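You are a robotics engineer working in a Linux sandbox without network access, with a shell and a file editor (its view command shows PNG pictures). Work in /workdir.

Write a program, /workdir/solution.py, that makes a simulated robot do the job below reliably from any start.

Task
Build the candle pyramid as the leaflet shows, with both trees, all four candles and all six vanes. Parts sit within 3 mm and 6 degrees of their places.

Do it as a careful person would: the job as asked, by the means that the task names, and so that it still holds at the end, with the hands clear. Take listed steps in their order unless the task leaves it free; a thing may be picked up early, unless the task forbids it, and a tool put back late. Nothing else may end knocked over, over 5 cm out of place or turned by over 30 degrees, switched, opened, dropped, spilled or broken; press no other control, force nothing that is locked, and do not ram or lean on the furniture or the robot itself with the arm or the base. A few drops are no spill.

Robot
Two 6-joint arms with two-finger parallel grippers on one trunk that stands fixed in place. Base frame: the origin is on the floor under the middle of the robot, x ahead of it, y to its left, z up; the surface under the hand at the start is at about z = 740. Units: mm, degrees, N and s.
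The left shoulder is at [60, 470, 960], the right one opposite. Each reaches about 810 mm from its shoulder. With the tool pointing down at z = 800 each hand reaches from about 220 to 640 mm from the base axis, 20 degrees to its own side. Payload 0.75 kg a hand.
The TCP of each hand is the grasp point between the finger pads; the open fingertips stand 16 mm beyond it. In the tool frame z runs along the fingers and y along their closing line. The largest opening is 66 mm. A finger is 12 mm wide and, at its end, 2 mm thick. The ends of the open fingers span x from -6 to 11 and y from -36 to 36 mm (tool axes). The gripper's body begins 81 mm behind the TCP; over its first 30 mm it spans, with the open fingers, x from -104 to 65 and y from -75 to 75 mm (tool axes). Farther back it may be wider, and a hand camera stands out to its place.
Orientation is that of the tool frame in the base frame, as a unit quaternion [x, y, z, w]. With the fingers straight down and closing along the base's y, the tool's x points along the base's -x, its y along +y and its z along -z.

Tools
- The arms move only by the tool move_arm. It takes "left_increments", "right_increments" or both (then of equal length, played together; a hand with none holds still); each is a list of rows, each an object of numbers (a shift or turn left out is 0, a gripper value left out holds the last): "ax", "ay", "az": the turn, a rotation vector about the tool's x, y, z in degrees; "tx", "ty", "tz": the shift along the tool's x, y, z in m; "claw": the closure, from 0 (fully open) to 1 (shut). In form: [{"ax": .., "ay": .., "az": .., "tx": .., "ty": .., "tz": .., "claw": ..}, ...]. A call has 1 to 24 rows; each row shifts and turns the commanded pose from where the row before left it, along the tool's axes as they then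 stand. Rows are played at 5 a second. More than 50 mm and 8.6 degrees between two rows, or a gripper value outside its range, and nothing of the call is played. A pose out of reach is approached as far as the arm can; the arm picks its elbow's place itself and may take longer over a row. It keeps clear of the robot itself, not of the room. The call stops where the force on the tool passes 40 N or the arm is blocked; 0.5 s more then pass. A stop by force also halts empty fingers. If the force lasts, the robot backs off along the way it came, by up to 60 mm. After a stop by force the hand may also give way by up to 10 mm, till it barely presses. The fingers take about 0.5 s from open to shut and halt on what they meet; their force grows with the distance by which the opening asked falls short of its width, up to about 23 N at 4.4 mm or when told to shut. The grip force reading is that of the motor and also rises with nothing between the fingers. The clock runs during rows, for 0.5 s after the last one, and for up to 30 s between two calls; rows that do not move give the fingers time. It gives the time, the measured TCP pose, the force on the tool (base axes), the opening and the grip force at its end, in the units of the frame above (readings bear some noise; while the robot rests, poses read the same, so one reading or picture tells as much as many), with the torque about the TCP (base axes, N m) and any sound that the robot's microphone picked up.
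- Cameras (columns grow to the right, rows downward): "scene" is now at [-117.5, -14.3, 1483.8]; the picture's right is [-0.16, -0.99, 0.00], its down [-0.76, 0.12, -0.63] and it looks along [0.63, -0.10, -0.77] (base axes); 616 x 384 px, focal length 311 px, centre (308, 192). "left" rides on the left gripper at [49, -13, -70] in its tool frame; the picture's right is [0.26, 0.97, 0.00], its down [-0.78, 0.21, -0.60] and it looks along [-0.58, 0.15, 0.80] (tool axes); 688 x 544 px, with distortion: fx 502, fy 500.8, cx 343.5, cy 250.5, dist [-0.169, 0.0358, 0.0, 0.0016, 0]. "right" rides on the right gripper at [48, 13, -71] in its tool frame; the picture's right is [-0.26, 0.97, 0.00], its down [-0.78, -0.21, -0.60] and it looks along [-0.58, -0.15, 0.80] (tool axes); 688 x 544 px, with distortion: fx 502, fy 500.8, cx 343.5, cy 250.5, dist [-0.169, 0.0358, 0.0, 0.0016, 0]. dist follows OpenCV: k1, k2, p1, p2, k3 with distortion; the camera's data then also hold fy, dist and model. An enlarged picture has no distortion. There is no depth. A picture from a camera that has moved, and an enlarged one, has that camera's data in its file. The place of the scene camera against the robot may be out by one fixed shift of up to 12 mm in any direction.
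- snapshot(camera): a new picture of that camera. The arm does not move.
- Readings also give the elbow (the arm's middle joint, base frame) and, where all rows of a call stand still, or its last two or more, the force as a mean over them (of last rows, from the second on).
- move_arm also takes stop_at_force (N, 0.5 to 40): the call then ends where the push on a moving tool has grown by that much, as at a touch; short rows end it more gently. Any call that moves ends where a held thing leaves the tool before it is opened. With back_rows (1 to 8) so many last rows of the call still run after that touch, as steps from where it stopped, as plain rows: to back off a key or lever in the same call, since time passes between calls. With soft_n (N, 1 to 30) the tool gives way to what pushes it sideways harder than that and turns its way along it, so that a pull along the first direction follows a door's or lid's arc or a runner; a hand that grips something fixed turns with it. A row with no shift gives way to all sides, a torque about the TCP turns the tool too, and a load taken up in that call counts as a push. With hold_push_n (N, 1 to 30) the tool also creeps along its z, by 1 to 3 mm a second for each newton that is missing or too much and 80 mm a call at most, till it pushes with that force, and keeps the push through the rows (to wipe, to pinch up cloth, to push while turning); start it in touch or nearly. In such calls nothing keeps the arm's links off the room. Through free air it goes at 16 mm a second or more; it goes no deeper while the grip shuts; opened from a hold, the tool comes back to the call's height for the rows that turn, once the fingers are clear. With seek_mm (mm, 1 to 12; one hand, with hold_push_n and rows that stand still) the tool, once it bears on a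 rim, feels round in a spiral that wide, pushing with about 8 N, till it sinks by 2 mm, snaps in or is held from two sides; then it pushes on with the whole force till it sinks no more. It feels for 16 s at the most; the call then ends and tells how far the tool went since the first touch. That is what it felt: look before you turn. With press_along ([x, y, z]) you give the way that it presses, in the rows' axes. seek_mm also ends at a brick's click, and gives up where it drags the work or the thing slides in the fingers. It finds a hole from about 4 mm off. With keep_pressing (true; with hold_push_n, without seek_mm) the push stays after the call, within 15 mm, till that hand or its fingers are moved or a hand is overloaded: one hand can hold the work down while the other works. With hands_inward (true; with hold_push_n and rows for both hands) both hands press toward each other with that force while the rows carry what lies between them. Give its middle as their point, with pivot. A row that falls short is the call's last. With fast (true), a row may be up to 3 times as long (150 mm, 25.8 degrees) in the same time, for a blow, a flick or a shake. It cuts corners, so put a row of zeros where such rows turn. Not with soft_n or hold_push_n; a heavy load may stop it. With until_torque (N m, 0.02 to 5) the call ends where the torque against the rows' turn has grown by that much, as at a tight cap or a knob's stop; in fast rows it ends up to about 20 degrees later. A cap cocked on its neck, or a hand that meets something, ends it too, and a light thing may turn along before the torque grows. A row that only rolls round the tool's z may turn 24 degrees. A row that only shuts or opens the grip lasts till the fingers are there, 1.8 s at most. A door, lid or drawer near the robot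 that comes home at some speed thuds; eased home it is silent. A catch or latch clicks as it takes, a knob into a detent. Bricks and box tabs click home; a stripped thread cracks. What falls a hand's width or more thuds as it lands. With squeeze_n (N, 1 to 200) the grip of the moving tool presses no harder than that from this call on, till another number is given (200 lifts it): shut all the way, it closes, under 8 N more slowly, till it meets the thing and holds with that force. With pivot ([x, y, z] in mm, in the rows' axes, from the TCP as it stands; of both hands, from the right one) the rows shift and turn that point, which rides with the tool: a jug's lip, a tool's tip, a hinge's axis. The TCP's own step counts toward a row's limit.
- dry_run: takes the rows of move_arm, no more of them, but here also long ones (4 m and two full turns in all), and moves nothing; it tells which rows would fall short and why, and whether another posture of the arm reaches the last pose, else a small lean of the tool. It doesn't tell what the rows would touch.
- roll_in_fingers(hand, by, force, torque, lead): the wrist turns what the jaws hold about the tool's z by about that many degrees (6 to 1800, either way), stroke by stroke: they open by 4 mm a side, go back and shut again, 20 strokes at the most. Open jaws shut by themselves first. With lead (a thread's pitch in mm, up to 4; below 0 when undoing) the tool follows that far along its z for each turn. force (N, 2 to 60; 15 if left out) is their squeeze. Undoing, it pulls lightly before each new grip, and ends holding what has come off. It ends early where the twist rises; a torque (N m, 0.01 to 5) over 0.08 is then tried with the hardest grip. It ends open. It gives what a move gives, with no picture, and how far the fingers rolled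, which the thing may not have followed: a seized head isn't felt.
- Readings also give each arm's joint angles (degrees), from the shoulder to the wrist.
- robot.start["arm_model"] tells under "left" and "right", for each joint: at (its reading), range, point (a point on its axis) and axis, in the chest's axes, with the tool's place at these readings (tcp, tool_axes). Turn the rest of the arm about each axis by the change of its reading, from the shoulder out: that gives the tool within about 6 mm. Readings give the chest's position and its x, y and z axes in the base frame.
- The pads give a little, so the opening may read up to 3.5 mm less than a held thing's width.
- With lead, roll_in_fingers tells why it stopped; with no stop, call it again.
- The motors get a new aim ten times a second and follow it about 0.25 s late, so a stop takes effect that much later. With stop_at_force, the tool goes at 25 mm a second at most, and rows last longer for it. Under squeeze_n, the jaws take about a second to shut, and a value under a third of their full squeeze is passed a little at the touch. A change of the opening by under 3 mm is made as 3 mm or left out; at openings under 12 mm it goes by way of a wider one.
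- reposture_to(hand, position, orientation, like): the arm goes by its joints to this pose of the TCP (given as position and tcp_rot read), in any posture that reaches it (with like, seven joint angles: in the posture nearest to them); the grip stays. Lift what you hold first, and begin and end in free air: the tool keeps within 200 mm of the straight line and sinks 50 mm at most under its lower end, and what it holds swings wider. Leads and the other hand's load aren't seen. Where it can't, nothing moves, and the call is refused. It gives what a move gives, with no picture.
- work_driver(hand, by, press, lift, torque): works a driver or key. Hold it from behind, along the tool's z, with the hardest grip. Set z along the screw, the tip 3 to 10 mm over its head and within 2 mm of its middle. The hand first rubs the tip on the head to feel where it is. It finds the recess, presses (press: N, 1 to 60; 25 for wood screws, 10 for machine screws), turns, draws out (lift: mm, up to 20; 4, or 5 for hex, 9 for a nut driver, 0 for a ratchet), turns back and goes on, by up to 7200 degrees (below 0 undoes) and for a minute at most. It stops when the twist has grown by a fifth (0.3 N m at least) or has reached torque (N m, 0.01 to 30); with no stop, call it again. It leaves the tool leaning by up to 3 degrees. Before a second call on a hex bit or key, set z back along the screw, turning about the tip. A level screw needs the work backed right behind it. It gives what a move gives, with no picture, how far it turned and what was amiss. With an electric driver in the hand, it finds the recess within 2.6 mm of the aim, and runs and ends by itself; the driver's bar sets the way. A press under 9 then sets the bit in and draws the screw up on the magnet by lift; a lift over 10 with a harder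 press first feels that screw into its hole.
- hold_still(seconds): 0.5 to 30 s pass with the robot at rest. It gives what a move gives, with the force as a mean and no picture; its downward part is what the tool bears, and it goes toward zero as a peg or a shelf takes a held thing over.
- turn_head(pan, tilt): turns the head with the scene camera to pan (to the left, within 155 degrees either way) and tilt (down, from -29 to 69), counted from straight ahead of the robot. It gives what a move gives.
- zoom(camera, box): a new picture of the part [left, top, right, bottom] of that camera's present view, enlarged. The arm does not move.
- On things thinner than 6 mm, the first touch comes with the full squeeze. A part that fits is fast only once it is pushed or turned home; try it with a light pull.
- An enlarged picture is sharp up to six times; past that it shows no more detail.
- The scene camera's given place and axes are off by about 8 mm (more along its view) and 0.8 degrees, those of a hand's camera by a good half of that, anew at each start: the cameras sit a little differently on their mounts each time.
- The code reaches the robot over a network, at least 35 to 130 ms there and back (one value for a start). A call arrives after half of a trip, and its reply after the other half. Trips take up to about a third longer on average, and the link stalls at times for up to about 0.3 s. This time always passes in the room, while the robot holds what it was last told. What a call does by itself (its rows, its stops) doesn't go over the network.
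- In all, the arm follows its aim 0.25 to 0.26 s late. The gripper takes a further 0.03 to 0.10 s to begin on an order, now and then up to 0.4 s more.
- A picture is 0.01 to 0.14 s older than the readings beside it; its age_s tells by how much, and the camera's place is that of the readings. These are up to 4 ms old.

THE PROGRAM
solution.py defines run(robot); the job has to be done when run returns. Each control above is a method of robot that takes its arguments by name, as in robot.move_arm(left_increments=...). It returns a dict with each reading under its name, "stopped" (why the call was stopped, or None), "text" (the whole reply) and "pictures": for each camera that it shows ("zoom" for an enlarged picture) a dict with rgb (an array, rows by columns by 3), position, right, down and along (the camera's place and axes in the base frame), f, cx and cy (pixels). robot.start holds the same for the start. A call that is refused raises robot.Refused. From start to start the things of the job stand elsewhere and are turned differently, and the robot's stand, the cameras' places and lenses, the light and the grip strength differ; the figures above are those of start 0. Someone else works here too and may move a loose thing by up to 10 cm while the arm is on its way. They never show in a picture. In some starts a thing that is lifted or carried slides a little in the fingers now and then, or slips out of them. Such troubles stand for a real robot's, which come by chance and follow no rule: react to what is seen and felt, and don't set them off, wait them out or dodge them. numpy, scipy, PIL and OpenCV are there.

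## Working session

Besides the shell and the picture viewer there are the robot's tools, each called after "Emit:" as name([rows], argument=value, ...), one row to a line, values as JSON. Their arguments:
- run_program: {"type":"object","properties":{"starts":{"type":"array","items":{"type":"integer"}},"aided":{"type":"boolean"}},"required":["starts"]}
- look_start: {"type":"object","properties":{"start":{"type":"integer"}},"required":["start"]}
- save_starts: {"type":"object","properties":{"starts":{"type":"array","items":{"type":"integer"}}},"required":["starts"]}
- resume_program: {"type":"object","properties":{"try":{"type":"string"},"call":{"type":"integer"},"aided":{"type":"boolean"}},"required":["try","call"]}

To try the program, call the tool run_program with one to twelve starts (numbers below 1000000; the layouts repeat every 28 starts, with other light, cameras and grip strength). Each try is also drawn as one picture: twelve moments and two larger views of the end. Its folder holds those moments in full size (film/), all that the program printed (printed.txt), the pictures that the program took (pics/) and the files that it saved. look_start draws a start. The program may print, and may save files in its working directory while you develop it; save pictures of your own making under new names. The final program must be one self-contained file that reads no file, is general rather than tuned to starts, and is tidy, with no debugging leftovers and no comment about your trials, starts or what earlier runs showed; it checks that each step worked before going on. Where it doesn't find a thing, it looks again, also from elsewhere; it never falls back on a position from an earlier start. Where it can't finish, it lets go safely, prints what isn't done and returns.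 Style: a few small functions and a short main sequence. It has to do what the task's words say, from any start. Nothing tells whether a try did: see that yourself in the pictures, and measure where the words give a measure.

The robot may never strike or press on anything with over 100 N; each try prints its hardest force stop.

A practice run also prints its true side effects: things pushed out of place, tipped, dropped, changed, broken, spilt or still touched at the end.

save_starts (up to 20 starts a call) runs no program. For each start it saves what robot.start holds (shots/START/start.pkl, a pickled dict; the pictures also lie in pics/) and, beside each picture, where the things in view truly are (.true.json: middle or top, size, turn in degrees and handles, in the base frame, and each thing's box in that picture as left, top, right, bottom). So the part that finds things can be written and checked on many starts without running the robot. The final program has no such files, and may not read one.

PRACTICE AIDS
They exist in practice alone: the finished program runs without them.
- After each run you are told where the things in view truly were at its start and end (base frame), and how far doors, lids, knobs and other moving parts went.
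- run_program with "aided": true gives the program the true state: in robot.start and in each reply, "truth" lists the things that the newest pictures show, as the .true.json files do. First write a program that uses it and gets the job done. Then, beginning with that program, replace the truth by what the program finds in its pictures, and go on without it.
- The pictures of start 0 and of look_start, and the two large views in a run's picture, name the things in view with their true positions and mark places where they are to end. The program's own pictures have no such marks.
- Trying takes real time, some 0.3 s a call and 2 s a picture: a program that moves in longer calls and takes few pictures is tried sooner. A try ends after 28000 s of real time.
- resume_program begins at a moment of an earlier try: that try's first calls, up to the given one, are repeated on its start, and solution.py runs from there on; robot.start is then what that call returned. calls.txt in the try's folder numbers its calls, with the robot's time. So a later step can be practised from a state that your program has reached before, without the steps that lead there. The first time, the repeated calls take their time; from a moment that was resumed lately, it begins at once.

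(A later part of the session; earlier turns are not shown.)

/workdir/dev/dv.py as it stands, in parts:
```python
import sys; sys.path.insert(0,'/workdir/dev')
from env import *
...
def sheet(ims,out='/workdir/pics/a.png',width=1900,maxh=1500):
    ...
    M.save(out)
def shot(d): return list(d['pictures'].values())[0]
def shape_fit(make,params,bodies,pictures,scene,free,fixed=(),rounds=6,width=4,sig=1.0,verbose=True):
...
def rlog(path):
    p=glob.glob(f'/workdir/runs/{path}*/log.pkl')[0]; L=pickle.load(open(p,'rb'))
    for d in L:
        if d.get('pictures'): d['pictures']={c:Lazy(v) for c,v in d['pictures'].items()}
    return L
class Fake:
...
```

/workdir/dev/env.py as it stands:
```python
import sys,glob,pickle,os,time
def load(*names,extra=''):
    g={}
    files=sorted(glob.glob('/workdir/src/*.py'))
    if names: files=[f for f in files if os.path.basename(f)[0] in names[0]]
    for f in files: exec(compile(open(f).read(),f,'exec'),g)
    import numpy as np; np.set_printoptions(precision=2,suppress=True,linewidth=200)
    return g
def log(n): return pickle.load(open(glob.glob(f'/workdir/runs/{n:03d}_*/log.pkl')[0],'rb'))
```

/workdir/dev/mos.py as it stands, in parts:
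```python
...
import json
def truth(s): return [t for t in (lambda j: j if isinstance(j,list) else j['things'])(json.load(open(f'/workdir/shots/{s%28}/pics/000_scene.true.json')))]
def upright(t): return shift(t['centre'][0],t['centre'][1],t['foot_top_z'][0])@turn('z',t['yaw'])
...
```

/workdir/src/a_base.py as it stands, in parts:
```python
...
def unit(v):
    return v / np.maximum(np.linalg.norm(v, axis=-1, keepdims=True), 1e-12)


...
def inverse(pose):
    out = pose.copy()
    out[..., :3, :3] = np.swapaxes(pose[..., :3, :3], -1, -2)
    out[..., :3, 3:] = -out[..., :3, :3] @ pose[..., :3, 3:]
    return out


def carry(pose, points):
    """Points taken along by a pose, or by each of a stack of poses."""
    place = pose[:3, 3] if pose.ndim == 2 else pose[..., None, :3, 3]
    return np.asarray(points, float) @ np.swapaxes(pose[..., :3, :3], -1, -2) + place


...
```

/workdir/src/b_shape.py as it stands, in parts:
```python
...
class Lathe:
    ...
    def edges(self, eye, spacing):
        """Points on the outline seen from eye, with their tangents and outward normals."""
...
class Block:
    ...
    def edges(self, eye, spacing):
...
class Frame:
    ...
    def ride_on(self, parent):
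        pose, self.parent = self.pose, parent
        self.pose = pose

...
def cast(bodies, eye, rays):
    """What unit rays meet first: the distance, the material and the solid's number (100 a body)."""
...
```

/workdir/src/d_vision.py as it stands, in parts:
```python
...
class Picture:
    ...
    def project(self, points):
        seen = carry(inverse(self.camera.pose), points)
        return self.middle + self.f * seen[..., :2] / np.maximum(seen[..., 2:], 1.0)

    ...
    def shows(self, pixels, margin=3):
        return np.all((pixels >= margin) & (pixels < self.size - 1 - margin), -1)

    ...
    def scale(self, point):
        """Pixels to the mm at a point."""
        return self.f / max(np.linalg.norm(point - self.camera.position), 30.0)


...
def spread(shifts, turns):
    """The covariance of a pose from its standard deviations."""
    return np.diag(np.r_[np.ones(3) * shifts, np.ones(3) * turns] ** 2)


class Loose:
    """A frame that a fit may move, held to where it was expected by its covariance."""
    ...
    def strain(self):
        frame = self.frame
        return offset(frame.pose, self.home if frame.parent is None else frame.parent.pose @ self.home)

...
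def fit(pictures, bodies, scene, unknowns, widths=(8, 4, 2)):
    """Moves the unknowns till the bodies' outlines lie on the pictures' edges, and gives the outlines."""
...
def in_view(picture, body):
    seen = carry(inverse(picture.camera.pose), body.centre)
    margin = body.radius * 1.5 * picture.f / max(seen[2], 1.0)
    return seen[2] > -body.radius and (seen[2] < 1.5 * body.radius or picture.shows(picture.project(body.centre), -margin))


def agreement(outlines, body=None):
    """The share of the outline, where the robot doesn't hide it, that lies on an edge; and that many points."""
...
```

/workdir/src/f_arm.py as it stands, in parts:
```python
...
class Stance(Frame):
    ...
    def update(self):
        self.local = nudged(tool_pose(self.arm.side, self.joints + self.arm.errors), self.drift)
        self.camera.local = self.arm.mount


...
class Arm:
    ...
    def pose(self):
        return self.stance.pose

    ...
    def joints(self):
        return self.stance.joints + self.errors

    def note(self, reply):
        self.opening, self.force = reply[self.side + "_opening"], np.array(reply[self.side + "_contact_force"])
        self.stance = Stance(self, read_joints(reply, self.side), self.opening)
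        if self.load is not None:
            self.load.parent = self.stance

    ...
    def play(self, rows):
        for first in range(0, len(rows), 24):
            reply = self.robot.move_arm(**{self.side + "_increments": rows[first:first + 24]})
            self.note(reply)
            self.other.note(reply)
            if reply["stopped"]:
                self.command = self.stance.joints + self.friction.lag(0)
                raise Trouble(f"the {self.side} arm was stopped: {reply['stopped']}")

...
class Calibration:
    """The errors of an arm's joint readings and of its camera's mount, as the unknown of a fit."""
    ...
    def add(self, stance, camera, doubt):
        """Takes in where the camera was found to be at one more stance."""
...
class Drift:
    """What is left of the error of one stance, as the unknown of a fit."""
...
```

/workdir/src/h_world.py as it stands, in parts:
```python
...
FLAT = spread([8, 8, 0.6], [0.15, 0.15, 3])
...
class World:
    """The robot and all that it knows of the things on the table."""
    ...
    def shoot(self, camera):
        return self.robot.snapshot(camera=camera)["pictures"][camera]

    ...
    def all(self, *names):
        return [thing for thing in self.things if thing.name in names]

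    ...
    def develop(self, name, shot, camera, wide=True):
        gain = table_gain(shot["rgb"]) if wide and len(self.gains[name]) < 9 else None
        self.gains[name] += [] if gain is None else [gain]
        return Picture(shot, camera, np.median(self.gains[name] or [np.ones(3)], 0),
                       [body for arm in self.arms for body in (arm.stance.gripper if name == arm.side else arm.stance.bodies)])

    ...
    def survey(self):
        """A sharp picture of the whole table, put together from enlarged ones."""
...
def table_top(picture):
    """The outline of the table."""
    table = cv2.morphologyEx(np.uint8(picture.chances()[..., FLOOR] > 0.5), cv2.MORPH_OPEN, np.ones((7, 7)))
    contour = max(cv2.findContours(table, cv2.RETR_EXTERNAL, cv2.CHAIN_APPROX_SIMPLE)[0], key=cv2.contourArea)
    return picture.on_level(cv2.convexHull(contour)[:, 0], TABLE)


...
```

Emit:
run_program(starts=[31,38,49,36,50,51,45,37])

```text
start 31: the program ran to its end; ended at 167 s after 66 calls; force stops 0; side effects: none; picture: runs/018_start31/film.png
truly, at the start (base frame, mm): pyramid base middle [400.0, -38.0, 760.0], turned -88.0 degrees; slim candle middle [339.0, -236.0, 783.0], turned -90.0 degrees; slim candle middle [339.0, -302.0, 783.0], turned -90.0 degrees; slim candle middle [340.0, -368.0, 783.0], turned -90.0 degrees; slim candle middle [340.0, -434.0, 783.0], turned -90.0 degrees; turntable middle [504.0, -267.0, 771.0], turned -90.0 degrees; little fir tree middle [263.0, -390.0, 772.0], turned 31.0 degrees; little fir tree middle [609.0, -546.0, 752.0], turned 176.0 degrees; turned post middle [510.0, -360.0, 806.0], turned -90.0 degrees; turned post middle [510.0, -408.0, 806.0], turned -90.0 degrees; cross beam middle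 [600.0, -261.0, 761.0], turned 95.0 degrees; centre shaft middle [510.0, -456.0, 810.0], turned -90.0 degrees; fan hub middle [393.0, -446.0, 773.0], turned -9.0 degrees; fan vane middle [364.0, 478.0, 752.0], turned -157.0 degrees; fan vane middle [298.0, 275.0, 765.0], turned 173.0 degrees; fan vane middle [616.0, 93.0, 752.0], turned 77.0 degrees
truly, at the end (base frame, mm): pyramid base middle [400.0, -38.0, 760.0], turned -88.0 degrees; slim candle middle [339.0, -236.0, 783.0], turned -90.0 degrees; slim candle middle [339.0, -302.0, 783.0], turned -90.0 degrees; slim candle middle [340.0, -368.0, 783.0], turned -90.0 degrees; slim candle middle [340.0, -434.0, 783.0], turned -90.0 degrees; turntable middle [504.0, -267.0, 771.0], turned -90.0 degrees; little fir tree middle [263.0, -390.0, 772.0], turned 31.0 degrees; little fir tree middle [609.0, -546.0, 752.0], turned 176.0 degrees; turned post middle [510.0, -360.0, 806.0], turned -90.0 degrees; turned post middle [510.0, -408.0, 806.0], turned -90.0 degrees; cross beam middle [600.0, -261.0, 761.0], turned 95.0 degrees; centre shaft middle [510.0, -456.0, 810.0], turned -90.0 degrees; fan hub middle [393.0, -446.0, 773.0], turned -9.0 degrees; fan vane middle [364.0, 478.0, 752.0], turned -157.0 degrees; fan vane middle [298.0, 275.0, 765.0], turned 173.0 degrees; fan vane middle [616.0, 93.0, 752.0], turned 77.0 degrees
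fix 4
left 8 [-0.74 -0.01  0.25  1.62 -1.23  0.34 -1.97  2.17 -3.36  0.56  0.08 -0.04] sd [0.03 0.06 0.06 0.03 0.03 0.49 0.32 0.4  0.49] [0.13 0.2  0.3 ]
right 8 [ 0.7   0.29 -0.3  -1.76 -0.79  2.51  4.75  2.43 -2.87 -0.18  0.02  0.08] sd [0.04 0.06 0.06 0.03 0.03 0.49 0.24 0.26 0.49] [0.17 0.26 0.2 ]
head [-5.5  -0.11 -0.32 -0.11 -0.1  -0.72] 0.74 [('base', [403.8, -38.4, 739.3], np.float64(92.5)), ('leaflet', [695.1, -19.9, 740.0], np.float64(-94.7)), ('rack', [343.2, -335.5, 740.2], np.float64(-89.6)), ('tray', [296.9, 268.0, 739.5], np.float64(-89.7))]
calls 67 cpu 31

start 38: the program ran to its end; ended at 205 s after 75 calls; force stops 0; side effects: none; picture: runs/018_start38/film.png
truly, at the start (base frame, mm): pyramid base middle [440.0, 39.0, 760.0], turned -93.0 degrees; slim candle middle [348.0, -155.0, 783.0], turned -90.0 degrees; slim candle middle [348.0, -221.0, 783.0], turned -90.0 degrees; slim candle middle [348.0, -287.0, 783.0], turned -90.0 degrees; slim candle middle [348.0, -353.0, 783.0], turned -90.0 degrees; turntable middle [749.0, -251.0, 763.0], turned 57.0 degrees; little fir tree middle [623.0, -387.0, 780.0], turned -178.0 degrees; little fir tree middle [443.0, -453.0, 758.0], turned 139.0 degrees; turned post middle [518.0, -280.0, 806.0], turned -90.0 degrees; turned post middle [518.0, -328.0, 806.0], turned -90.0 degrees; cross beam middle [608.0, -260.0, 764.0], turned -90.0 degrees; centre shaft middle [518.0, -376.0, 810.0], turned -90.0 degrees; fan hub middle [450.0, -511.0, 765.0], turned 158.0 degrees; fan vane middle [551.0, 548.0, 752.0], turned -43.0 degrees; fan vane middle [526.0, 207.0, 752.0], turned -15.0 degrees; fan vane middle [329.0, 232.0, 752.0], turned 122.0 degrees
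truly, at the end (base frame, mm): pyramid base middle [440.0, 39.0, 760.0], turned -93.0 degrees; slim candle middle [348.0, -155.0, 783.0], turned -90.0 degrees; slim candle middle [348.0, -221.0, 783.0], turned -90.0 degrees; slim candle middle [348.0, -287.0, 783.0], turned -90.0 degrees; slim candle middle [348.0, -353.0, 783.0], turned -90.0 degrees; turntable middle [749.0, -251.0, 763.0], turned 57.0 degrees; little fir tree middle [623.0, -387.0, 780.0], turned -178.0 degrees; little fir tree middle [443.0, -453.0, 758.0], turned 139.0 degrees; turned post middle [518.0, -280.0, 806.0], turned -90.0 degrees; turned post middle [518.0, -328.0, 806.0], turned -90.0 degrees; cross beam middle [608.0, -260.0, 764.0], turned -90.0 degrees; centre shaft middle [518.0, -376.0, 810.0], turned -90.0 degrees; fan hub middle [450.0, -511.0, 765.0], turned 158.0 degrees; fan vane middle [551.0, 548.0, 752.0], turned -43.0 degrees; fan vane middle [526.0, 207.0, 752.0], turned -15.0 degrees; fan vane middle [329.0, 232.0, 752.0], turned 122.0 degrees
fix 4
left 8 [-1.24 -0.38  0.04  2.62  1.19 -5.41  1.67 -3.39 -0.71 -0.1   0.08  0.27] sd [0.04 0.06 0.06 0.04 0.03 0.49 0.34 0.42 0.49] [0.09 0.41 0.22]
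right 8 [ 1.04  0.16 -0.26 -2.49 -0.86  2.17  2.28 -2.42 -3.51 -0.18  0.09  0.14] sd [0.04 0.05 0.05 0.03 0.03 0.49 0.29 0.36 0.49] [0.24 0.24 0.16]
head [-8.45  1.78 -3.92 -0.58 -0.78  0.33] 0.78 [('base', [441.6, 39.6, 740.6], np.float64(86.9)), ('leaflet', [726.6, 87.3, 740.0], np.float64(-90.9)), ('rack', [351.3, -254.3, 740.0], np.float64(-89.7)), ('tray', [343.8, 368.7, 740.4], np.float64(-89.5))]
calls 76 cpu 35

start 49: the program ran to its end; ended at 234 s after 87 calls; force stops 0; side effects: none; picture: runs/018_start49/film.png
truly, at the start (base frame, mm): pyramid base middle [418.0, 0.0, 760.0], turned -90.0 degrees; slim candle middle [303.0, -210.0, 783.0], turned -85.0 degrees; slim candle middle [309.0, -276.0, 783.0], turned -85.0 degrees; slim candle middle [315.0, -341.0, 783.0], turned -85.0 degrees; slim candle middle [321.0, -407.0, 783.0], turned -85.0 degrees; turntable middle [471.0, -227.0, 771.0], turned -85.0 degrees; little fir tree middle [252.0, -387.0, 772.0], turned 113.0 degrees; little fir tree middle [681.0, -301.0, 752.0], turned -52.0 degrees; turned post middle [484.0, -319.0, 806.0], turned -85.0 degrees; turned post middle [488.0, -367.0, 806.0], turned -85.0 degrees; cross beam middle [572.0, -291.0, 764.0], turned -85.0 degrees; centre shaft middle [493.0, -415.0, 810.0], turned -85.0 degrees; fan hub middle [387.0, -336.0, 773.0], turned 100.0 degrees; fan vane middle [487.0, 507.0, 752.0], turned 157.0 degrees; fan vane middle [339.0, 327.0, 768.0], turned -2.0 degrees; fan vane middle [338.0, 201.0, 754.0], turned -139.0 degrees
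truly, at the end (base frame, mm): pyramid base middle [418.0, 0.0, 760.0], turned -90.0 degrees; slim candle middle [303.0, -210.0, 783.0], turned -85.0 degrees; slim candle middle [309.0, -276.0, 783.0], turned -85.0 degrees; slim candle middle [315.0, -341.0, 783.0], turned -85.0 degrees; slim candle middle [321.0, -407.0, 783.0], turned -85.0 degrees; turntable middle [471.0, -227.0, 771.0], turned -85.0 degrees; little fir tree middle [252.0, -387.0, 772.0], turned 113.0 degrees; little fir tree middle [681.0, -301.0, 752.0], turned -52.0 degrees; turned post middle [484.0, -319.0, 806.0], turned -85.0 degrees; turned post middle [488.0, -367.0, 806.0], turned -85.0 degrees; cross beam middle [572.0, -291.0, 764.0], turned -85.0 degrees; centre shaft middle [493.0, -415.0, 810.0], turned -85.0 degrees; fan hub middle [387.0, -336.0, 773.0], turned 100.0 degrees; fan vane middle [487.0, 507.0, 752.0], turned 157.0 degrees; fan vane middle [339.0, 327.0, 768.0], turned -2.0 degrees; fan vane middle [338.0, 201.0, 754.0], turned -139.0 degrees
fix 5
left 6 [-1.05 -0.52  0.37  3.56 -0.65 -4.69  2.89  2.73 -7.68 -0.11  0.63  0.13] sd [0.03 0.08 0.08 0.03 0.04 0.49 0.34 0.37 0.49] [0.15 0.11 0.14]
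right 8 [-0.41  0.02 -0.09  0.07  0.91 -0.74  2.97  2.26 -3.16  0.22  0.27 -0.05] sd [0.04 0.06 0.05 0.03 0.03 0.49 0.25 0.3  0.49] [0.15 0.23 0.27]
head [ 2.14  6.07  2.69 -0.31 -0.59 -0.86] 0.74 [('base', [418.5, -2.1, 740.6], np.float64(89.6)), ('leaflet', [685.6, -52.0, 739.9], np.float64(-84.0)), ('rack', [310.9, -310.4, 740.0], np.float64(-85.2)), ('tray', [289.1, 326.4, 740.1], np.float64(-91.9))]
calls 88 cpu 37

start 36: the program ran to its end; ended at 225 s after 83 calls; force stops 0; side effects: none; picture: runs/018_start36/film.png
truly, at the start (base frame, mm): pyramid base middle [432.0, -6.0, 760.0], turned -87.0 degrees; slim candle middle [348.0, -205.0, 783.0], turned -90.0 degrees; slim candle middle [348.0, -271.0, 783.0], turned -90.0 degrees; slim candle middle [348.0, -337.0, 783.0], turned -90.0 degrees; slim candle middle [348.0, -403.0, 783.0], turned -90.0 degrees; turntable middle [758.0, -327.0, 763.0], turned -90.0 degrees; little fir tree middle [304.0, -220.0, 772.0], turned -22.0 degrees; little fir tree middle [431.0, -488.0, 772.0], turned 81.0 degrees; turned post middle [518.0, -330.0, 806.0], turned -90.0 degrees; turned post middle [518.0, -378.0, 806.0], turned -90.0 degrees; cross beam middle [596.0, -478.0, 750.0], turned 170.0 degrees; centre shaft middle [518.0, -426.0, 810.0], turned -90.0 degrees; fan hub middle [544.0, -232.0, 773.0], turned -4.0 degrees; fan vane middle [397.0, 483.0, 756.0], turned -86.0 degrees; fan vane middle [406.0, 321.0, 768.0], turned -2.0 degrees; fan vane middle [352.0, 205.0, 762.0], turned 54.0 degrees
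truly, at the end (base frame, mm): pyramid base middle [432.0, -6.0, 760.0], turned -87.0 degrees; slim candle middle [348.0, -205.0, 783.0], turned -90.0 degrees; slim candle middle [348.0, -271.0, 783.0], turned -90.0 degrees; slim candle middle [348.0, -337.0, 783.0], turned -90.0 degrees; slim candle middle [348.0, -403.0, 783.0], turned -90.0 degrees; turntable middle [758.0, -327.0, 763.0], turned -90.0 degrees; little fir tree middle [304.0, -220.0, 772.0], turned -22.0 degrees; little fir tree middle [431.0, -488.0, 772.0], turned 81.0 degrees; turned post middle [518.0, -330.0, 806.0], turned -90.0 degrees; turned post middle [518.0, -378.0, 806.0], turned -90.0 degrees; cross beam middle [596.0, -478.0, 750.0], turned 170.0 degrees; centre shaft middle [518.0, -426.0, 810.0], turned -90.0 degrees; fan hub middle [544.0, -232.0, 773.0], turned -4.0 degrees; fan vane middle [397.0, 483.0, 756.0], turned -86.0 degrees; fan vane middle [406.0, 321.0, 768.0], turned -2.0 degrees; fan vane middle [352.0, 205.0, 762.0], turned 54.0 degrees
fix 4
left 8 [-0.33 -0.    0.14  0.58  1.05  1.69  5.01  1.49 -7.89 -0.26  0.07 -0.12] sd [0.03 0.07 0.07 0.03 0.03 0.49 0.34 0.39 0.49] [0.17 0.19 0.18]
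right 8 [-0.52 -0.15  0.3   1.33  0.44 -1.26 -2.43  3.37 -4.35  0.03 -0.3  -0.12] sd [0.04 0.05 0.05 0.03 0.03 0.49 0.25 0.28 0.49] [0.33 0.49 0.14]
head [  2.41   2.03 -11.84   0.51   0.13  -0.06] 0.78 [('base', [429.0, -6.3, 740.0], np.float64(93.3)), ('leaflet', [711.5, 41.9, 740.0], np.float64(-87.5)), ('rack', [344.7, -304.3, 740.2], np.float64(-90.0)), ('tray', [350.5, 321.9, 739.2], np.float64(-92.2))]
calls 84 cpu 35

start 50: the program ran to its end; ended at 157 s after 61 calls; force stops 0; side effects: none; picture: runs/018_start50/film.png
truly, at the start (base frame, mm): pyramid base middle [512.0, -71.0, 760.0], turned 176.0 degrees; slim candle middle [428.0, -304.0, 783.0], turned -90.0 degrees; slim candle middle [429.0, -370.0, 783.0], turned -90.0 degrees; slim candle middle [429.0, -436.0, 783.0], turned -90.0 degrees; slim candle middle [429.0, -502.0, 783.0], turned -90.0 degrees; turntable middle [661.0, -639.0, 763.0], turned -32.0 degrees; little fir tree middle [683.0, -308.0, 780.0], turned 169.0 degrees; little fir tree middle [360.0, -296.0, 772.0], turned -168.0 degrees; turned post middle [599.0, -428.0, 806.0], turned -90.0 degrees; turned post middle [599.0, -476.0, 806.0], turned -90.0 degrees; cross beam middle [726.0, -413.0, 757.0], turned 140.0 degrees; centre shaft middle [600.0, -524.0, 810.0], turned -90.0 degrees; fan hub middle [581.0, -323.0, 773.0], turned -16.0 degrees; fan vane middle [363.0, 347.0, 748.0], turned -148.0 degrees; fan vane middle [435.0, 229.0, 761.0], turned 157.0 degrees; fan vane middle [592.0, 288.0, 755.0], turned 14.0 degrees
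truly, at the end (base frame, mm): pyramid base middle [512.0, -71.0, 760.0], turned 176.0 degrees; slim candle middle [428.0, -304.0, 783.0], turned -90.0 degrees; slim candle middle [429.0, -370.0, 783.0], turned -90.0 degrees; slim candle middle [429.0, -436.0, 783.0], turned -90.0 degrees; slim candle middle [429.0, -502.0, 783.0], turned -90.0 degrees; turntable middle [661.0, -639.0, 763.0], turned -32.0 degrees; little fir tree middle [683.0, -308.0, 780.0], turned 169.0 degrees; little fir tree middle [360.0, -296.0, 772.0], turned -168.0 degrees; turned post middle [599.0, -428.0, 806.0], turned -90.0 degrees; turned post middle [599.0, -476.0, 806.0], turned -90.0 degrees; cross beam middle [726.0, -413.0, 757.0], turned 140.0 degrees; centre shaft middle [600.0, -524.0, 810.0], turned -90.0 degrees; fan hub middle [581.0, -323.0, 773.0], turned -16.0 degrees; fan vane middle [363.0, 347.0, 748.0], turned -148.0 degrees; fan vane middle [435.0, 229.0, 761.0], turned 157.0 degrees; fan vane middle [683.0, 369.0, 752.0], turned 172.0 degrees
fix 4
left 8 [ 0.17  0.48 -0.69 -0.78  0.82  3.3   3.37  1.72 -2.12 -0.37  0.17 -0.18] sd [0.03 0.06 0.07 0.03 0.03 0.49 0.33 0.41 0.49] [0.16 0.31 0.16]
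right 8 [-0.39 -0.14  0.16  0.92 -0.17  2.2  -0.24  4.38 -3.67  0.51  0.09  0.01] sd [0.05 0.06 0.05 0.03 0.03 0.49 0.24 0.39 0.49] [0.52 0.24 0.21]
head [ -1.76  -6.33 -12.43  -0.69  -0.28  -0.89] 0.76 [('base', [512.4, -70.5, 740.1], np.float64(176.0)), ('leaflet', [771.1, -90.0, 740.3], np.float64(-85.1)), ('rack', [429.0, -402.6, 740.1], np.float64(-89.8)), ('tray', [395.5, 219.7, 739.7], np.float64(-90.0))]
calls 62 cpu 34

start 51: the program ran to its end; ended at 171 s after 67 calls; force stops 0; side effects: none; picture: runs/018_start51/film.png
truly, at the start (base frame, mm): pyramid base middle [570.0, -57.0, 760.0], turned 85.0 degrees; slim candle middle [446.0, -282.0, 783.0], turned -96.0 degrees; slim candle middle [439.0, -347.0, 783.0], turned -96.0 degrees; slim candle middle [433.0, -413.0, 783.0], turned -96.0 degrees; slim candle middle [426.0, -479.0, 783.0], turned -96.0 degrees; turntable middle [597.0, -282.0, 771.0], turned 3.0 degrees; little fir tree middle [532.0, -444.0, 780.0], turned 161.0 degrees; little fir tree middle [774.0, -249.0, 772.0], turned -54.0 degrees; turned post middle [603.0, -423.0, 806.0], turned -96.0 degrees; turned post middle [598.0, -471.0, 806.0], turned -96.0 degrees; cross beam middle [730.0, -506.0, 746.0], turned -96.0 degrees; centre shaft middle [593.0, -519.0, 810.0], turned -96.0 degrees; fan hub middle [452.0, -546.0, 770.0], turned 100.0 degrees; fan vane middle [613.0, 468.0, 752.0], turned -131.0 degrees; fan vane middle [392.0, 227.0, 752.0], turned -99.0 degrees; fan vane middle [526.0, 195.0, 760.0], turned -127.0 degrees
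truly, at the end (base frame, mm): pyramid base middle [570.0, -57.0, 760.0], turned 85.0 degrees; slim candle middle [446.0, -282.0, 783.0], turned -96.0 degrees; slim candle middle [439.0, -347.0, 783.0], turned -96.0 degrees; slim candle middle [433.0, -413.0, 783.0], turned -96.0 degrees; slim candle middle [426.0, -479.0, 783.0], turned -96.0 degrees; turntable middle [597.0, -282.0, 771.0], turned 3.0 degrees; little fir tree middle [532.0, -444.0, 780.0], turned 161.0 degrees; little fir tree middle [774.0, -249.0, 772.0], turned -54.0 degrees; turned post middle [603.0, -423.0, 806.0], turned -96.0 degrees; turned post middle [598.0, -471.0, 806.0], turned -96.0 degrees; cross beam middle [730.0, -506.0, 746.0], turned -96.0 degrees; centre shaft middle [593.0, -519.0, 810.0], turned -96.0 degrees; fan hub middle [452.0, -546.0, 770.0], turned 100.0 degrees; fan vane middle [613.0, 468.0, 752.0], turned -131.0 degrees; fan vane middle [392.0, 227.0, 752.0], turned -99.0 degrees; fan vane middle [526.0, 195.0, 760.0], turned -127.0 degrees
fix 4
left 8 [ 0.32 -0.09  0.23 -1.13 -1.44 -0.61  0.2   0.07  1.42  0.09  0.22  0.02] sd [0.03 0.07 0.08 0.03 0.03 0.49 0.3  0.4  0.49] [0.13 0.2  0.14]
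right 8 [-0.95 -0.33  0.56  2.37 -1.61 -2.62 -7.32 -3.45  2.08  0.13 -0.3  -0.08] sd [0.04 0.06 0.06 0.02 0.03 0.49 0.25 0.34 0.49] [0.15 0.23 0.12]
head [ -5.14  -9.02 -10.38   0.55  -0.43   0.12] 0.76 [('base', [574.0, -57.4, 739.8], np.float64(85.1)), ('leaflet', [835.9, -80.1, 740.3], np.float64(-86.4)), ('rack', [439.2, -380.4, 740.5], np.float64(-96.0)), ('tray', [449.0, 268.8, 740.0], np.float64(-90.0))]
calls 68 cpu 30

start 45: the program ran to its end; ended at 255 s after 91 calls; force stops 0; side effects: none; picture: runs/018_start45/film.png
truly, at the start (base frame, mm): pyramid base middle [518.0, 0.0, 760.0], turned -90.0 degrees; slim candle middle [398.0, -205.0, 783.0], turned -90.0 degrees; slim candle middle [398.0, -271.0, 783.0], turned -90.0 degrees; slim candle middle [398.0, -337.0, 783.0], turned -90.0 degrees; slim candle middle [398.0, -403.0, 783.0], turned -90.0 degrees; turntable middle [563.0, -213.0, 771.0], turned -14.0 degrees; little fir tree middle [749.0, -414.0, 772.0], turned 157.0 degrees; little fir tree middle [355.0, -40.0, 772.0], turned 66.0 degrees; turned post middle [568.0, -330.0, 806.0], turned -90.0 degrees; turned post middle [568.0, -378.0, 806.0], turned -90.0 degrees; cross beam middle [681.0, -220.0, 760.0], turned -98.0 degrees; centre shaft middle [568.0, -426.0, 810.0], turned -90.0 degrees; fan hub middle [474.0, -432.0, 773.0], turned -128.0 degrees; fan vane middle [503.0, 385.0, 768.0], turned 2.0 degrees; fan vane middle [453.0, 309.0, 765.0], turned -172.0 degrees; fan vane middle [509.0, 215.0, 768.0], turned 2.0 degrees
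truly, at the end (base frame, mm): pyramid base middle [518.0, 0.0, 760.0], turned -90.0 degrees; slim candle middle [398.0, -205.0, 783.0], turned -90.0 degrees; slim candle middle [398.0, -271.0, 783.0], turned -90.0 degrees; slim candle middle [398.0, -337.0, 783.0], turned -90.0 degrees; slim candle middle [398.0, -403.0, 783.0], turned -90.0 degrees; turntable middle [563.0, -213.0, 771.0], turned -14.0 degrees; little fir tree middle [749.0, -414.0, 772.0], turned 157.0 degrees; little fir tree middle [355.0, -40.0, 772.0], turned 66.0 degrees; turned post middle [568.0, -330.0, 806.0], turned -90.0 degrees; turned post middle [568.0, -378.0, 806.0], turned -90.0 degrees; cross beam middle [681.0, -220.0, 760.0], turned -98.0 degrees; centre shaft middle [568.0, -426.0, 810.0], turned -90.0 degrees; fan hub middle [474.0, -432.0, 773.0], turned -128.0 degrees; fan vane middle [503.0, 385.0, 768.0], turned 2.0 degrees; fan vane middle [453.0, 309.0, 765.0], turned -172.0 degrees; fan vane middle [509.0, 215.0, 768.0], turned 2.0 degrees
fix 4
left 5 [-0.82  0.78 -1.03  1.39 -0.46  1.74  1.14 -3.45 -4.28 -0.46 -0.67 -0.01] sd [0.07 0.13 0.14 0.05 0.04 0.49 0.46 0.73 0.49] [0.09 0.28 0.25]
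right 8 [-1.45  0.04 -0.71  4.92 -0.96  0.18 -8.3  -4.59  7.95 -0.08 -0.3   0.05] sd [0.05 0.07 0.09 0.03 0.03 0.49 0.25 0.48 0.49] [0.21 0.19 0.17]
head [-3.19  9.34 -6.46 -1.16 -0.43 -0.15] 0.75 [('base', [526.0, 4.4, 740.8], np.float64(89.9)), ('leaflet', [781.3, 90.2, 740.2], np.float64(-91.1)), ('rack', [405.5, -299.7, 740.5], np.float64(-90.2)), ('tray', [462.4, 301.3, 739.8], np.float64(-88.1))]
calls 92 cpu 35

start 37: the program ran to its end; ended at 183 s after 69 calls; force stops 0; side effects: none; picture: runs/018_start37/film.png
truly, at the start (base frame, mm): pyramid base middle [482.0, 30.0, 760.0], turned 3.0 degrees; slim candle middle [298.0, -205.0, 783.0], turned -90.0 degrees; slim candle middle [298.0, -271.0, 783.0], turned -90.0 degrees; slim candle middle [298.0, -337.0, 783.0], turned -90.0 degrees; slim candle middle [298.0, -403.0, 783.0], turned -90.0 degrees; turntable middle [463.0, -237.0, 771.0], turned -90.0 degrees; little fir tree middle [549.0, -436.0, 780.0], turned -82.0 degrees; little fir tree middle [314.0, -500.0, 772.0], turned -129.0 degrees; turned post middle [468.0, -330.0, 806.0], turned -90.0 degrees; turned post middle [468.0, -378.0, 806.0], turned -90.0 degrees; cross beam middle [558.0, -310.0, 764.0], turned -90.0 degrees; centre shaft middle [468.0, -426.0, 810.0], turned -90.0 degrees; fan hub middle [707.0, -298.0, 765.0], turned 72.0 degrees; fan vane middle [355.0, 372.0, 757.0], turned 0.0 degrees; fan vane middle [341.0, 507.0, 752.0], turned -33.0 degrees; fan vane middle [254.0, 2.0, 752.0], turned -103.0 degrees
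truly, at the end (base frame, mm): pyramid base middle [482.0, 30.0, 760.0], turned 3.0 degrees; slim candle middle [298.0, -205.0, 783.0], turned -90.0 degrees; slim candle middle [298.0, -271.0, 783.0], turned -90.0 degrees; slim candle middle [298.0, -337.0, 783.0], turned -90.0 degrees; slim candle middle [298.0, -403.0, 783.0], turned -90.0 degrees; turntable middle [463.0, -237.0, 771.0], turned -90.0 degrees; little fir tree middle [549.0, -436.0, 780.0], turned -82.0 degrees; little fir tree middle [314.0, -500.0, 772.0], turned -129.0 degrees; turned post middle [468.0, -330.0, 806.0], turned -90.0 degrees; turned post middle [468.0, -378.0, 806.0], turned -90.0 degrees; cross beam middle [558.0, -310.0, 764.0], turned -90.0 degrees; centre shaft middle [468.0, -426.0, 810.0], turned -90.0 degrees; fan hub middle [707.0, -298.0, 765.0], turned 72.0 degrees; fan vane middle [355.0, 372.0, 757.0], turned 0.0 degrees; fan vane middle [341.0, 507.0, 752.0], turned -33.0 degrees; fan vane middle [254.0, 2.0, 752.0], turned -103.0 degrees
fix 4
left 8 [-1.01 -0.1   0.12  1.95  0.59  0.5  -7.99  0.42 -0.87 -0.45 -0.16  0.01] sd [0.04 0.06 0.06 0.02 0.03 0.49 0.26 0.3  0.49] [0.36 0.28 0.16]
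right 8 [-1.07 -0.31  0.28  3.38 -0.   -2.25  4.88 -3.43 -5.17 -0.14 -0.12 -0.01] sd [0.04 0.06 0.05 0.03 0.03 0.49 0.29 0.42 0.49] [0.41 0.24 0.09]
head [ -6.85   5.53 -11.64  -0.27  -1.17  -0.48] 0.75 [('base', [481.8, 32.4, 740.1], np.float64(3.4)), ('leaflet', [681.0, -5.4, 740.0], np.float64(-87.8)), ('rack', [297.9, -302.7, 739.7], np.float64(-90.0)), ('tray', [307.7, 310.1, 739.8], np.float64(-88.2))]
calls 70 cpu 34
```

```bash
cd /workdir; ls runs | tail -9; du -sh runs/017_start0; df -h . | tail -1
```

```text
017_start0
018_start31
018_start36
018_start37
018_start38
018_start45
018_start49
018_start50
018_start51
32M	runs/017_start0
/dev/vda        252G  2.5G   79G   4% /
```

```bash
cd /workdir/dev && cat > off.py <<'E'
import os; os.environ['MODS']='a-z'
import sys; sys.path.insert(0,'/workdir/dev')
os.environ['MODS']='abcdefghijklmnopqrstuvwxyz'
from dv import *
import json
from PIL import Image
def truth(s): return [t for t in (lambda j: j if isinstance(j,list) else j['things'])(json.load(open(f'/workdir/shots/{s%28}/pics/000_scene.true.json')))]
def wire(p,bodies,gain=1.4,only=None):
    im=np.clip(p.rgb*gain,0,255).astype(np.uint8).copy(); eye=p.camera.position
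    for b in only or bodies:
        if not in_view(p,b): continue
        for s in b.solids:
            e=s.edges(carry(inverse(b.pose),eye),2.5/p.scale(b.centre))
            X=carry(b.pose,e[:,:3]); X=X[(X-eye)@p.camera.pose[:3,2]>20]
            if not len(X): continue
            d=cast(bodies,eye,unit(X-eye))[0]; X=X[d>np.linalg.norm(X-eye,axis=1)-2]
            px=p.project(X); q=np.rint(px[p.shows(px)]).astype(int); im[q[:,1],q[:,0]]=(255,0,255)
    return im
def calrun(name):
    "world, survey picture and calibration pictures of a t_cal run"
    L=rlog(name); R=Fake(L); w=World(R); st=pickle.load(open(glob.glob(f'/workdir/runs/{name}*/state.pkl')[0],'rb'))
    while L[R.i+1]['tag']!='survey': R.i+=1
    for a in w.arms: a.errors,a.mount0,a.mount=st['arms'][a.side][0],a.mount,st['arms'][a.side][1]; a.note(L[R.i])
    w.gains=st['gains']; sv=w.survey(); w.head0=w.head.pose; w.head.pose=st['head']
    for n,P in st['things']: w.add(n,P)
    for b in w.things[4:]: b.ride_on(w.things[2])
    w.top=table_top(sv); pics=[]
    for i in range(R.i+1,len(L)):
        d=L[i]
        if d['call']=='move_arm':
            for a in w.arms: a.note(d)
        elif d['call']=='snapshot':
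            s=d['args']['camera']; a=[a for a in w.arms if a.side==s][0]; pics.append(w.develop(s,d['pictures'][s],a.stance.camera))
    return w,sv,pics
RUNS=['017_start0']+[f'018_start{s}' for s in (31,38,49,36,50,51,45,37)]
E
cat > c5.py <<'E'
from off import *
w,sv,pics=calrun('018_start45'); I=[]
for p in pics:
    st=p.camera.parent; lm=w.all("base","rack","tray","candle","post","shaft"); h=p.camera.pose; lo=Loose(p.camera,spread(15,3)); o=fit([p],lm,w.things,[lo],(12,8,4,2)); print(st.arm.side,st.joints.round(),lo.strain(),np.round(agreement(o),2),lo.doubt[:3])
    I.append(cv2.resize(wire(p,w.things),None,fx=.4,fy=.4,interpolation=cv2.INTER_AREA))
sheet(I)
E
python c5.py
```

```text
left [14. 61. 39. 74. 84. 85.] [-1.09 -0.31 -0.87 -0.05  0.11  0.08] [  0.6 241. ] [0.63 0.42 0.66]
left [  66.   52.   59.  -73.   88. -102.] [ 1.01  8.05 -1.89 -0.79 -0.71 -0.33] [  0.78 134.  ] [0.68 0.48 0.77]
left [ 39.  12. 126. 116.  32. -34.] [ 1.41  5.95 -5.   -1.02 -0.18 -0.15] [  0.7 215. ] [0.57 0.62 0.74]
left [  38.    7.  144. -133.   55.  -36.] [ 3.58  1.32 -3.3  -0.54 -0.12 -0.14] [ 0.76 78.  ] [0.98 1.71 1.76]
left [ 37.  10. 104.  11.  21. 119.] [ 2.23  7.51 -3.81 -0.93  0.09  0.01] [  0.87 160.  ] [1.48 0.74 0.61]
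left [  29.   27.   80.    5.   50. -106.] [-0.27  0.01 -1.39 -0.2  -0.07 -0.03] [  0.67 345.  ] [0.54 0.19 0.57]
left [ 56.  51.  39. -20. 107.  40.] [ 3.11  8.65  0.95 -0.97 -0.24 -0.01] [  0.77 158.  ] [0.4  0.48 0.72]
left [ 50.  14. 108. -71.  28. -59.] [ 0.91  2.35 -1.06 -0.41  0.13 -0.03] [  0.74 264.  ] [0.66 0.55 0.69]
left [-25.  39.  95.  65.  95. -16.] [ 3.29 -0.23 -3.27 -0.04 -0.   -0.21] [  0.59 119.  ] [0.78 0.67 0.88]
left [  0.  23. 111.  93.  42. 101.] [-0.07 -1.27 -2.09 -0.08  0.08  0.02] [  0.62 233.  ] [0.79 0.58 0.87]
left [  35.   49.   34.   -5.   79. -125.] [-0.83 -0.37  0.33  0.07 -0.09  0.06] [  0.59 218.  ] [0.88 0.63 0.73]
left [ 27.  32.  64.  20.  59. 124.] [ 1.67  6.85 -2.86 -0.8   0.26  0.15] [  0.63 118.  ] [2.1  0.88 0.44]
left [ 20.  43.  60.  38.  93. -28.] [ 1.83  0.62 -1.5  -0.18  0.2  -0.18] [  0.72 271.  ] [0.59 0.21 0.51]
left [-15.  26. 145. 119.  84. -31.] [ 3.22 -2.78 -7.84 -0.36 -0.66 -0.15] [  0.54 113.  ] [0.47 0.53 0.94]
left [ 53.  26.  83. -23.  80.  21.] [ 3.4   8.66 -3.1  -1.16 -0.29 -0.05] [  0.68 147.  ] [0.45 0.46 0.9 ]
right [  76.   56.   51.  -76.   77. -111.] [-0.48 -0.76  0.31  0.13 -0.07 -0.13] [  0.8 226. ] [0.48 0.52 0.52]
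right [  9.  56.  33.  54.  92. 100.] [ 1.56  3.12  3.26 -0.81  0.36 -0.28] [  0.5 133. ] [1.81 1.02 1.02]
right [ 42.  14. 123. 117.  30. -33.] [-1.47  1.53 -0.03 -0.12 -0.29 -0.15] [  0.73 217.  ] [0.49 0.57 0.53]
right [  49.   -2.  143. -123.   37.  -84.] [-0.98  0.43 -1.74 -0.1  -0.24  0.01] [  0.83 489.  ] [0.28 0.24 0.3 ]
right [ 28.   9. 100.  22.  27. 138.] [ 0.61 -0.64 -0.72  0.1   0.1  -0.  ] [  0.8 374. ] [0.68 0.34 0.31]
right [  32.   26.   80.   -0.   51. -105.] [ 1.2  -0.23 -0.74  0.12  0.16  0.09] [  0.65 211.  ] [0.63 0.3  0.57]
right [ 63.  13. 111. -51.  70.   0.] [-0.16 -0.09 -0.1   0.03 -0.    0.01] [  0.78 378.  ] [0.28 0.18 0.36]
right [ 66.  45.  47. -18.  71.  97.] [-1.35 -1.52 -0.19  0.17 -0.2   0.08] [  0.75 206.  ] [0.64 0.75 0.78]
right [-29.  37. 108.  76.  98.  18.] [-0.32  0.26 -2.91  0.06 -0.22  0.11] [  0.7 532. ] [0.29 0.14 0.3 ]
right [24. 24. 77. 30. 85. 31.] [ 1.29 -0.4  -0.17  0.08  0.22 -0.01] [  0.82 333.  ] [0.6  0.33 0.39]
right [  64.   23.   91.  -77.   38. -118.] [ 0.98 -1.02  0.72  0.16  0.12 -0.  ] [  0.77 223.  ] [0.84 0.73 0.49]
right [ 31.   1. 119.  18.  49.  -2.] [-0.25 -0.27 -1.33  0.1  -0.11  0.09] [  0.75 321.  ] [0.41 0.31 0.43]
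```

View /workdir/pics/a.png

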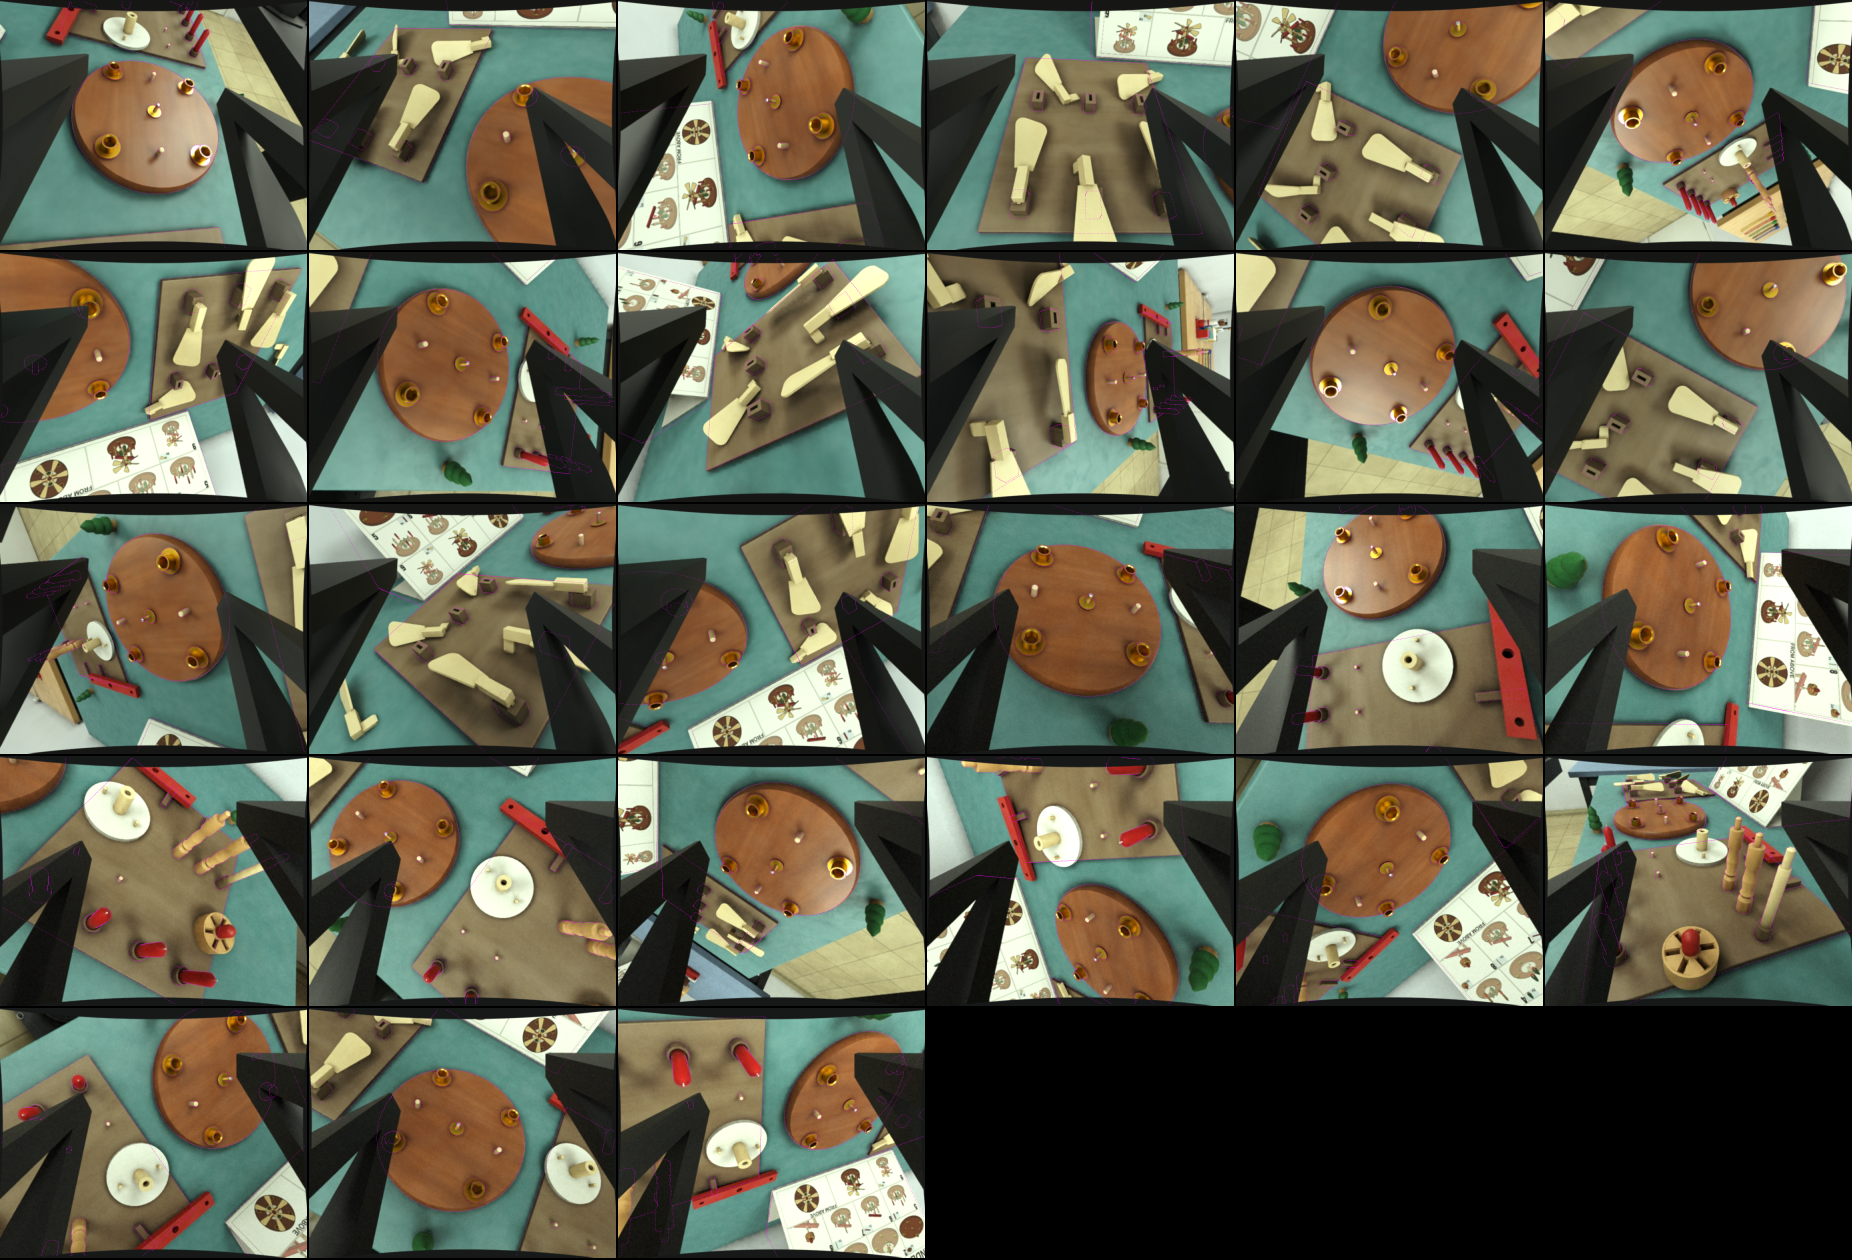

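```bash
cd /workdir/dev && cat > c6.py <<'E'
from off import *
def recal(name,stages=((4,.8),(1,.2),(.3,.06),(.3,.06)),lmn=("base","rack","tray","candle","post","shaft")):
    w,sv,pics=calrun(name); lm=w.all(*lmn); U=[]; good=[sv]; D=[]
    for a in w.arms:
        C=Calibration(a); C.home=a.mount0
        for p in pics:
            st=p.camera.parent
            if st.arm is a and len(C.stances)<8:
                st.drift=np.zeros(6); st.update(); d=Drift(st,spread(8,2)); ag=agreement(fit([p],lm,w.things,[d],(12,8,4,2)))
                if ag[0]>.45: C.stances[st]=None; good.append(p); D.append(d)
        U.append(C)
    hl=Loose(w.head,spread(12,1)); hl.home=w.head0
    U+=D+[hl]+[Loose(b,FLAT) for b in w.all('base','rack','tray') if b in lm]
    for s in stages:
        for d in D: d.covariance=spread(*s)
        o=fit(good,lm,w.things,U,(5,) if s[0]>.5 else (3,))
    return w,good,U,o,D
if __name__=='__main__':
  for name in RUNS[int(sys.argv[1])::2]:
    t=time.time(); w,good,U,o,D=recal(name); T=truth(int(name.split('start')[1])); c=np.mean([x['centre'] for x in T if x['name']=='slim candle'],0)
    print(name,'base',(w.things[0].position-T[0]['centre']+[0,0,20]).round(1),'rack',(w.things[2].position-c+[0,0,43]).round(1),'drift',np.std([d.stance.drift for d in D],0),round(agreement(o)[0],2),round(time.time()-t))
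    for u in U[:2]: print('    ',u.strain())
    pickle.dump(dict(head=w.head.pose,gains=w.gains,arms={a.side:(a.errors,a.mount) for a in w.arms},things=[(b.name,b.pose) for b in w.things]),open(f'/workdir/runs/{name}/state.pkl','wb'))
E
export OMP_NUM_THREADS=1 OPENBLAS_NUM_THREADS=1; python c6.py 0 > /tmp/a.txt & python c6.py 1 > /tmp/b.txt; wait; cat /tmp/a.txt /tmp/b.txt
```

```text
017_start0 base [-3.   1.  -1.7] rack [-4.6  0.9 -0.9] drift [0.13 0.14 0.16 0.03 0.03 0.03] 0.75 15
     [ 1.35  0.57 -0.28 -3.73  0.29 -0.23 -1.5   3.94 -7.39  0.08 -0.18 -0.05]
     [-1.26  0.09  0.13  3.29  0.96 -0.74 -2.84  2.9  -4.73 -0.4  -0.49 -0.09]
018_start38 base [1.7 0.9 1. ] rack [ 3.7 -0.1  0.4] drift [0.09 0.18 0.14 0.04 0.02 0.04] 0.78 13
     [-1.24 -0.41  0.04  2.6   1.21 -5.35  1.37 -3.57 -1.09 -0.11  0.12  0.27]
     [ 1.05  0.18 -0.32 -2.52 -0.84  2.13  2.35 -2.29 -3.6  -0.15  0.09  0.13]
018_start36 base [-2.7  0.4 -0.3] rack [-2.6  0.2 -0.1] drift [0.13 0.16 0.11 0.03 0.02 0.03] 0.75 11
     [-0.36  0.14  0.06  0.54  1.08  1.82  5.02  0.93 -8.21 -0.26  0.07 -0.11]
     [-0.5  -0.14  0.25  1.33  0.43 -1.25 -2.78  3.52 -3.71  0.1  -0.3  -0.12]
018_start51 base [ 3.4 -0.  -0.4] rack [2.6 0.3 0.4] drift [0.05 0.15 0.12 0.03 0.02 0.02] 0.77 10
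     [ 0.32 -0.03  0.22 -1.14 -1.41 -0.61  0.09  0.21  1.07  0.07  0.23  0.02]
     [-0.9  -0.29  0.58  2.38 -1.62 -2.57 -7.17 -3.43  2.    0.11 -0.32 -0.07]
018_start37 base [-0.6  3.  -0.1] rack [-0.3  1.8 -0.1] drift [0.16 0.14 0.12 0.03 0.03 0.04] 0.74 11
     [-1.02 -0.07  0.14  1.92  0.65  0.53 -8.27  0.22 -1.06 -0.43 -0.15  0.01]
     [-1.02 -0.28  0.24  3.37  0.   -2.27  4.95 -3.79 -5.21 -0.2  -0.12 -0.  ]
018_start31 base [ 3.7 -0.4 -0.6] rack [ 3.6 -0.6  0.3] drift [0.12 0.16 0.12 0.04 0.03 0.04] 0.74 16
     [-0.73 -0.01  0.27  1.62 -1.22  0.37 -1.95  2.   -3.38  0.57  0.08 -0.04]
     [ 0.69  0.26 -0.29 -1.75 -0.78  2.52  4.82  2.46 -2.89 -0.18  0.01  0.08]
018_start49 base [ 0.6 -3.2  0.7] rack [-0.9 -3.2  0.1] drift [0.16 0.21 0.14 0.03 0.02 0.04] 0.75 15
     [-1.   -0.33  0.12  3.6  -0.56 -4.55  2.29  1.67 -7.73 -0.24  0.65  0.14]
     [-0.48  0.07 -0.06  0.05  0.95 -0.78  2.87  2.09 -4.07  0.19  0.32 -0.05]
018_start50 base [-0.1  0.  -0.2] rack [ 0.2 -0.1 -0. ] drift [0.11 0.14 0.09 0.03 0.02 0.02] 0.78 11
     [ 0.22  0.55 -0.74 -0.78  0.81  3.39  3.25  1.64 -2.13 -0.34  0.18 -0.18]
     [-0.41 -0.11  0.2   0.88 -0.18  2.18 -0.34  4.22 -4.08  0.51  0.1   0.01]
018_start45 base [8.6 4.5 1.9] rack [9.1 3.8 1.1] drift [0.32 0.32 0.15 0.05 0.04 0.06] 0.73 15
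     [-0.98  0.07 -0.53  1.25 -0.49  1.95 -1.19 -2.4  -0.66 -0.4  -0.68 -0.03]
     [-1.48 -0.14 -0.68  4.89 -0.96  0.04 -8.27 -4.43  8.53  0.   -0.32  0.04]
```

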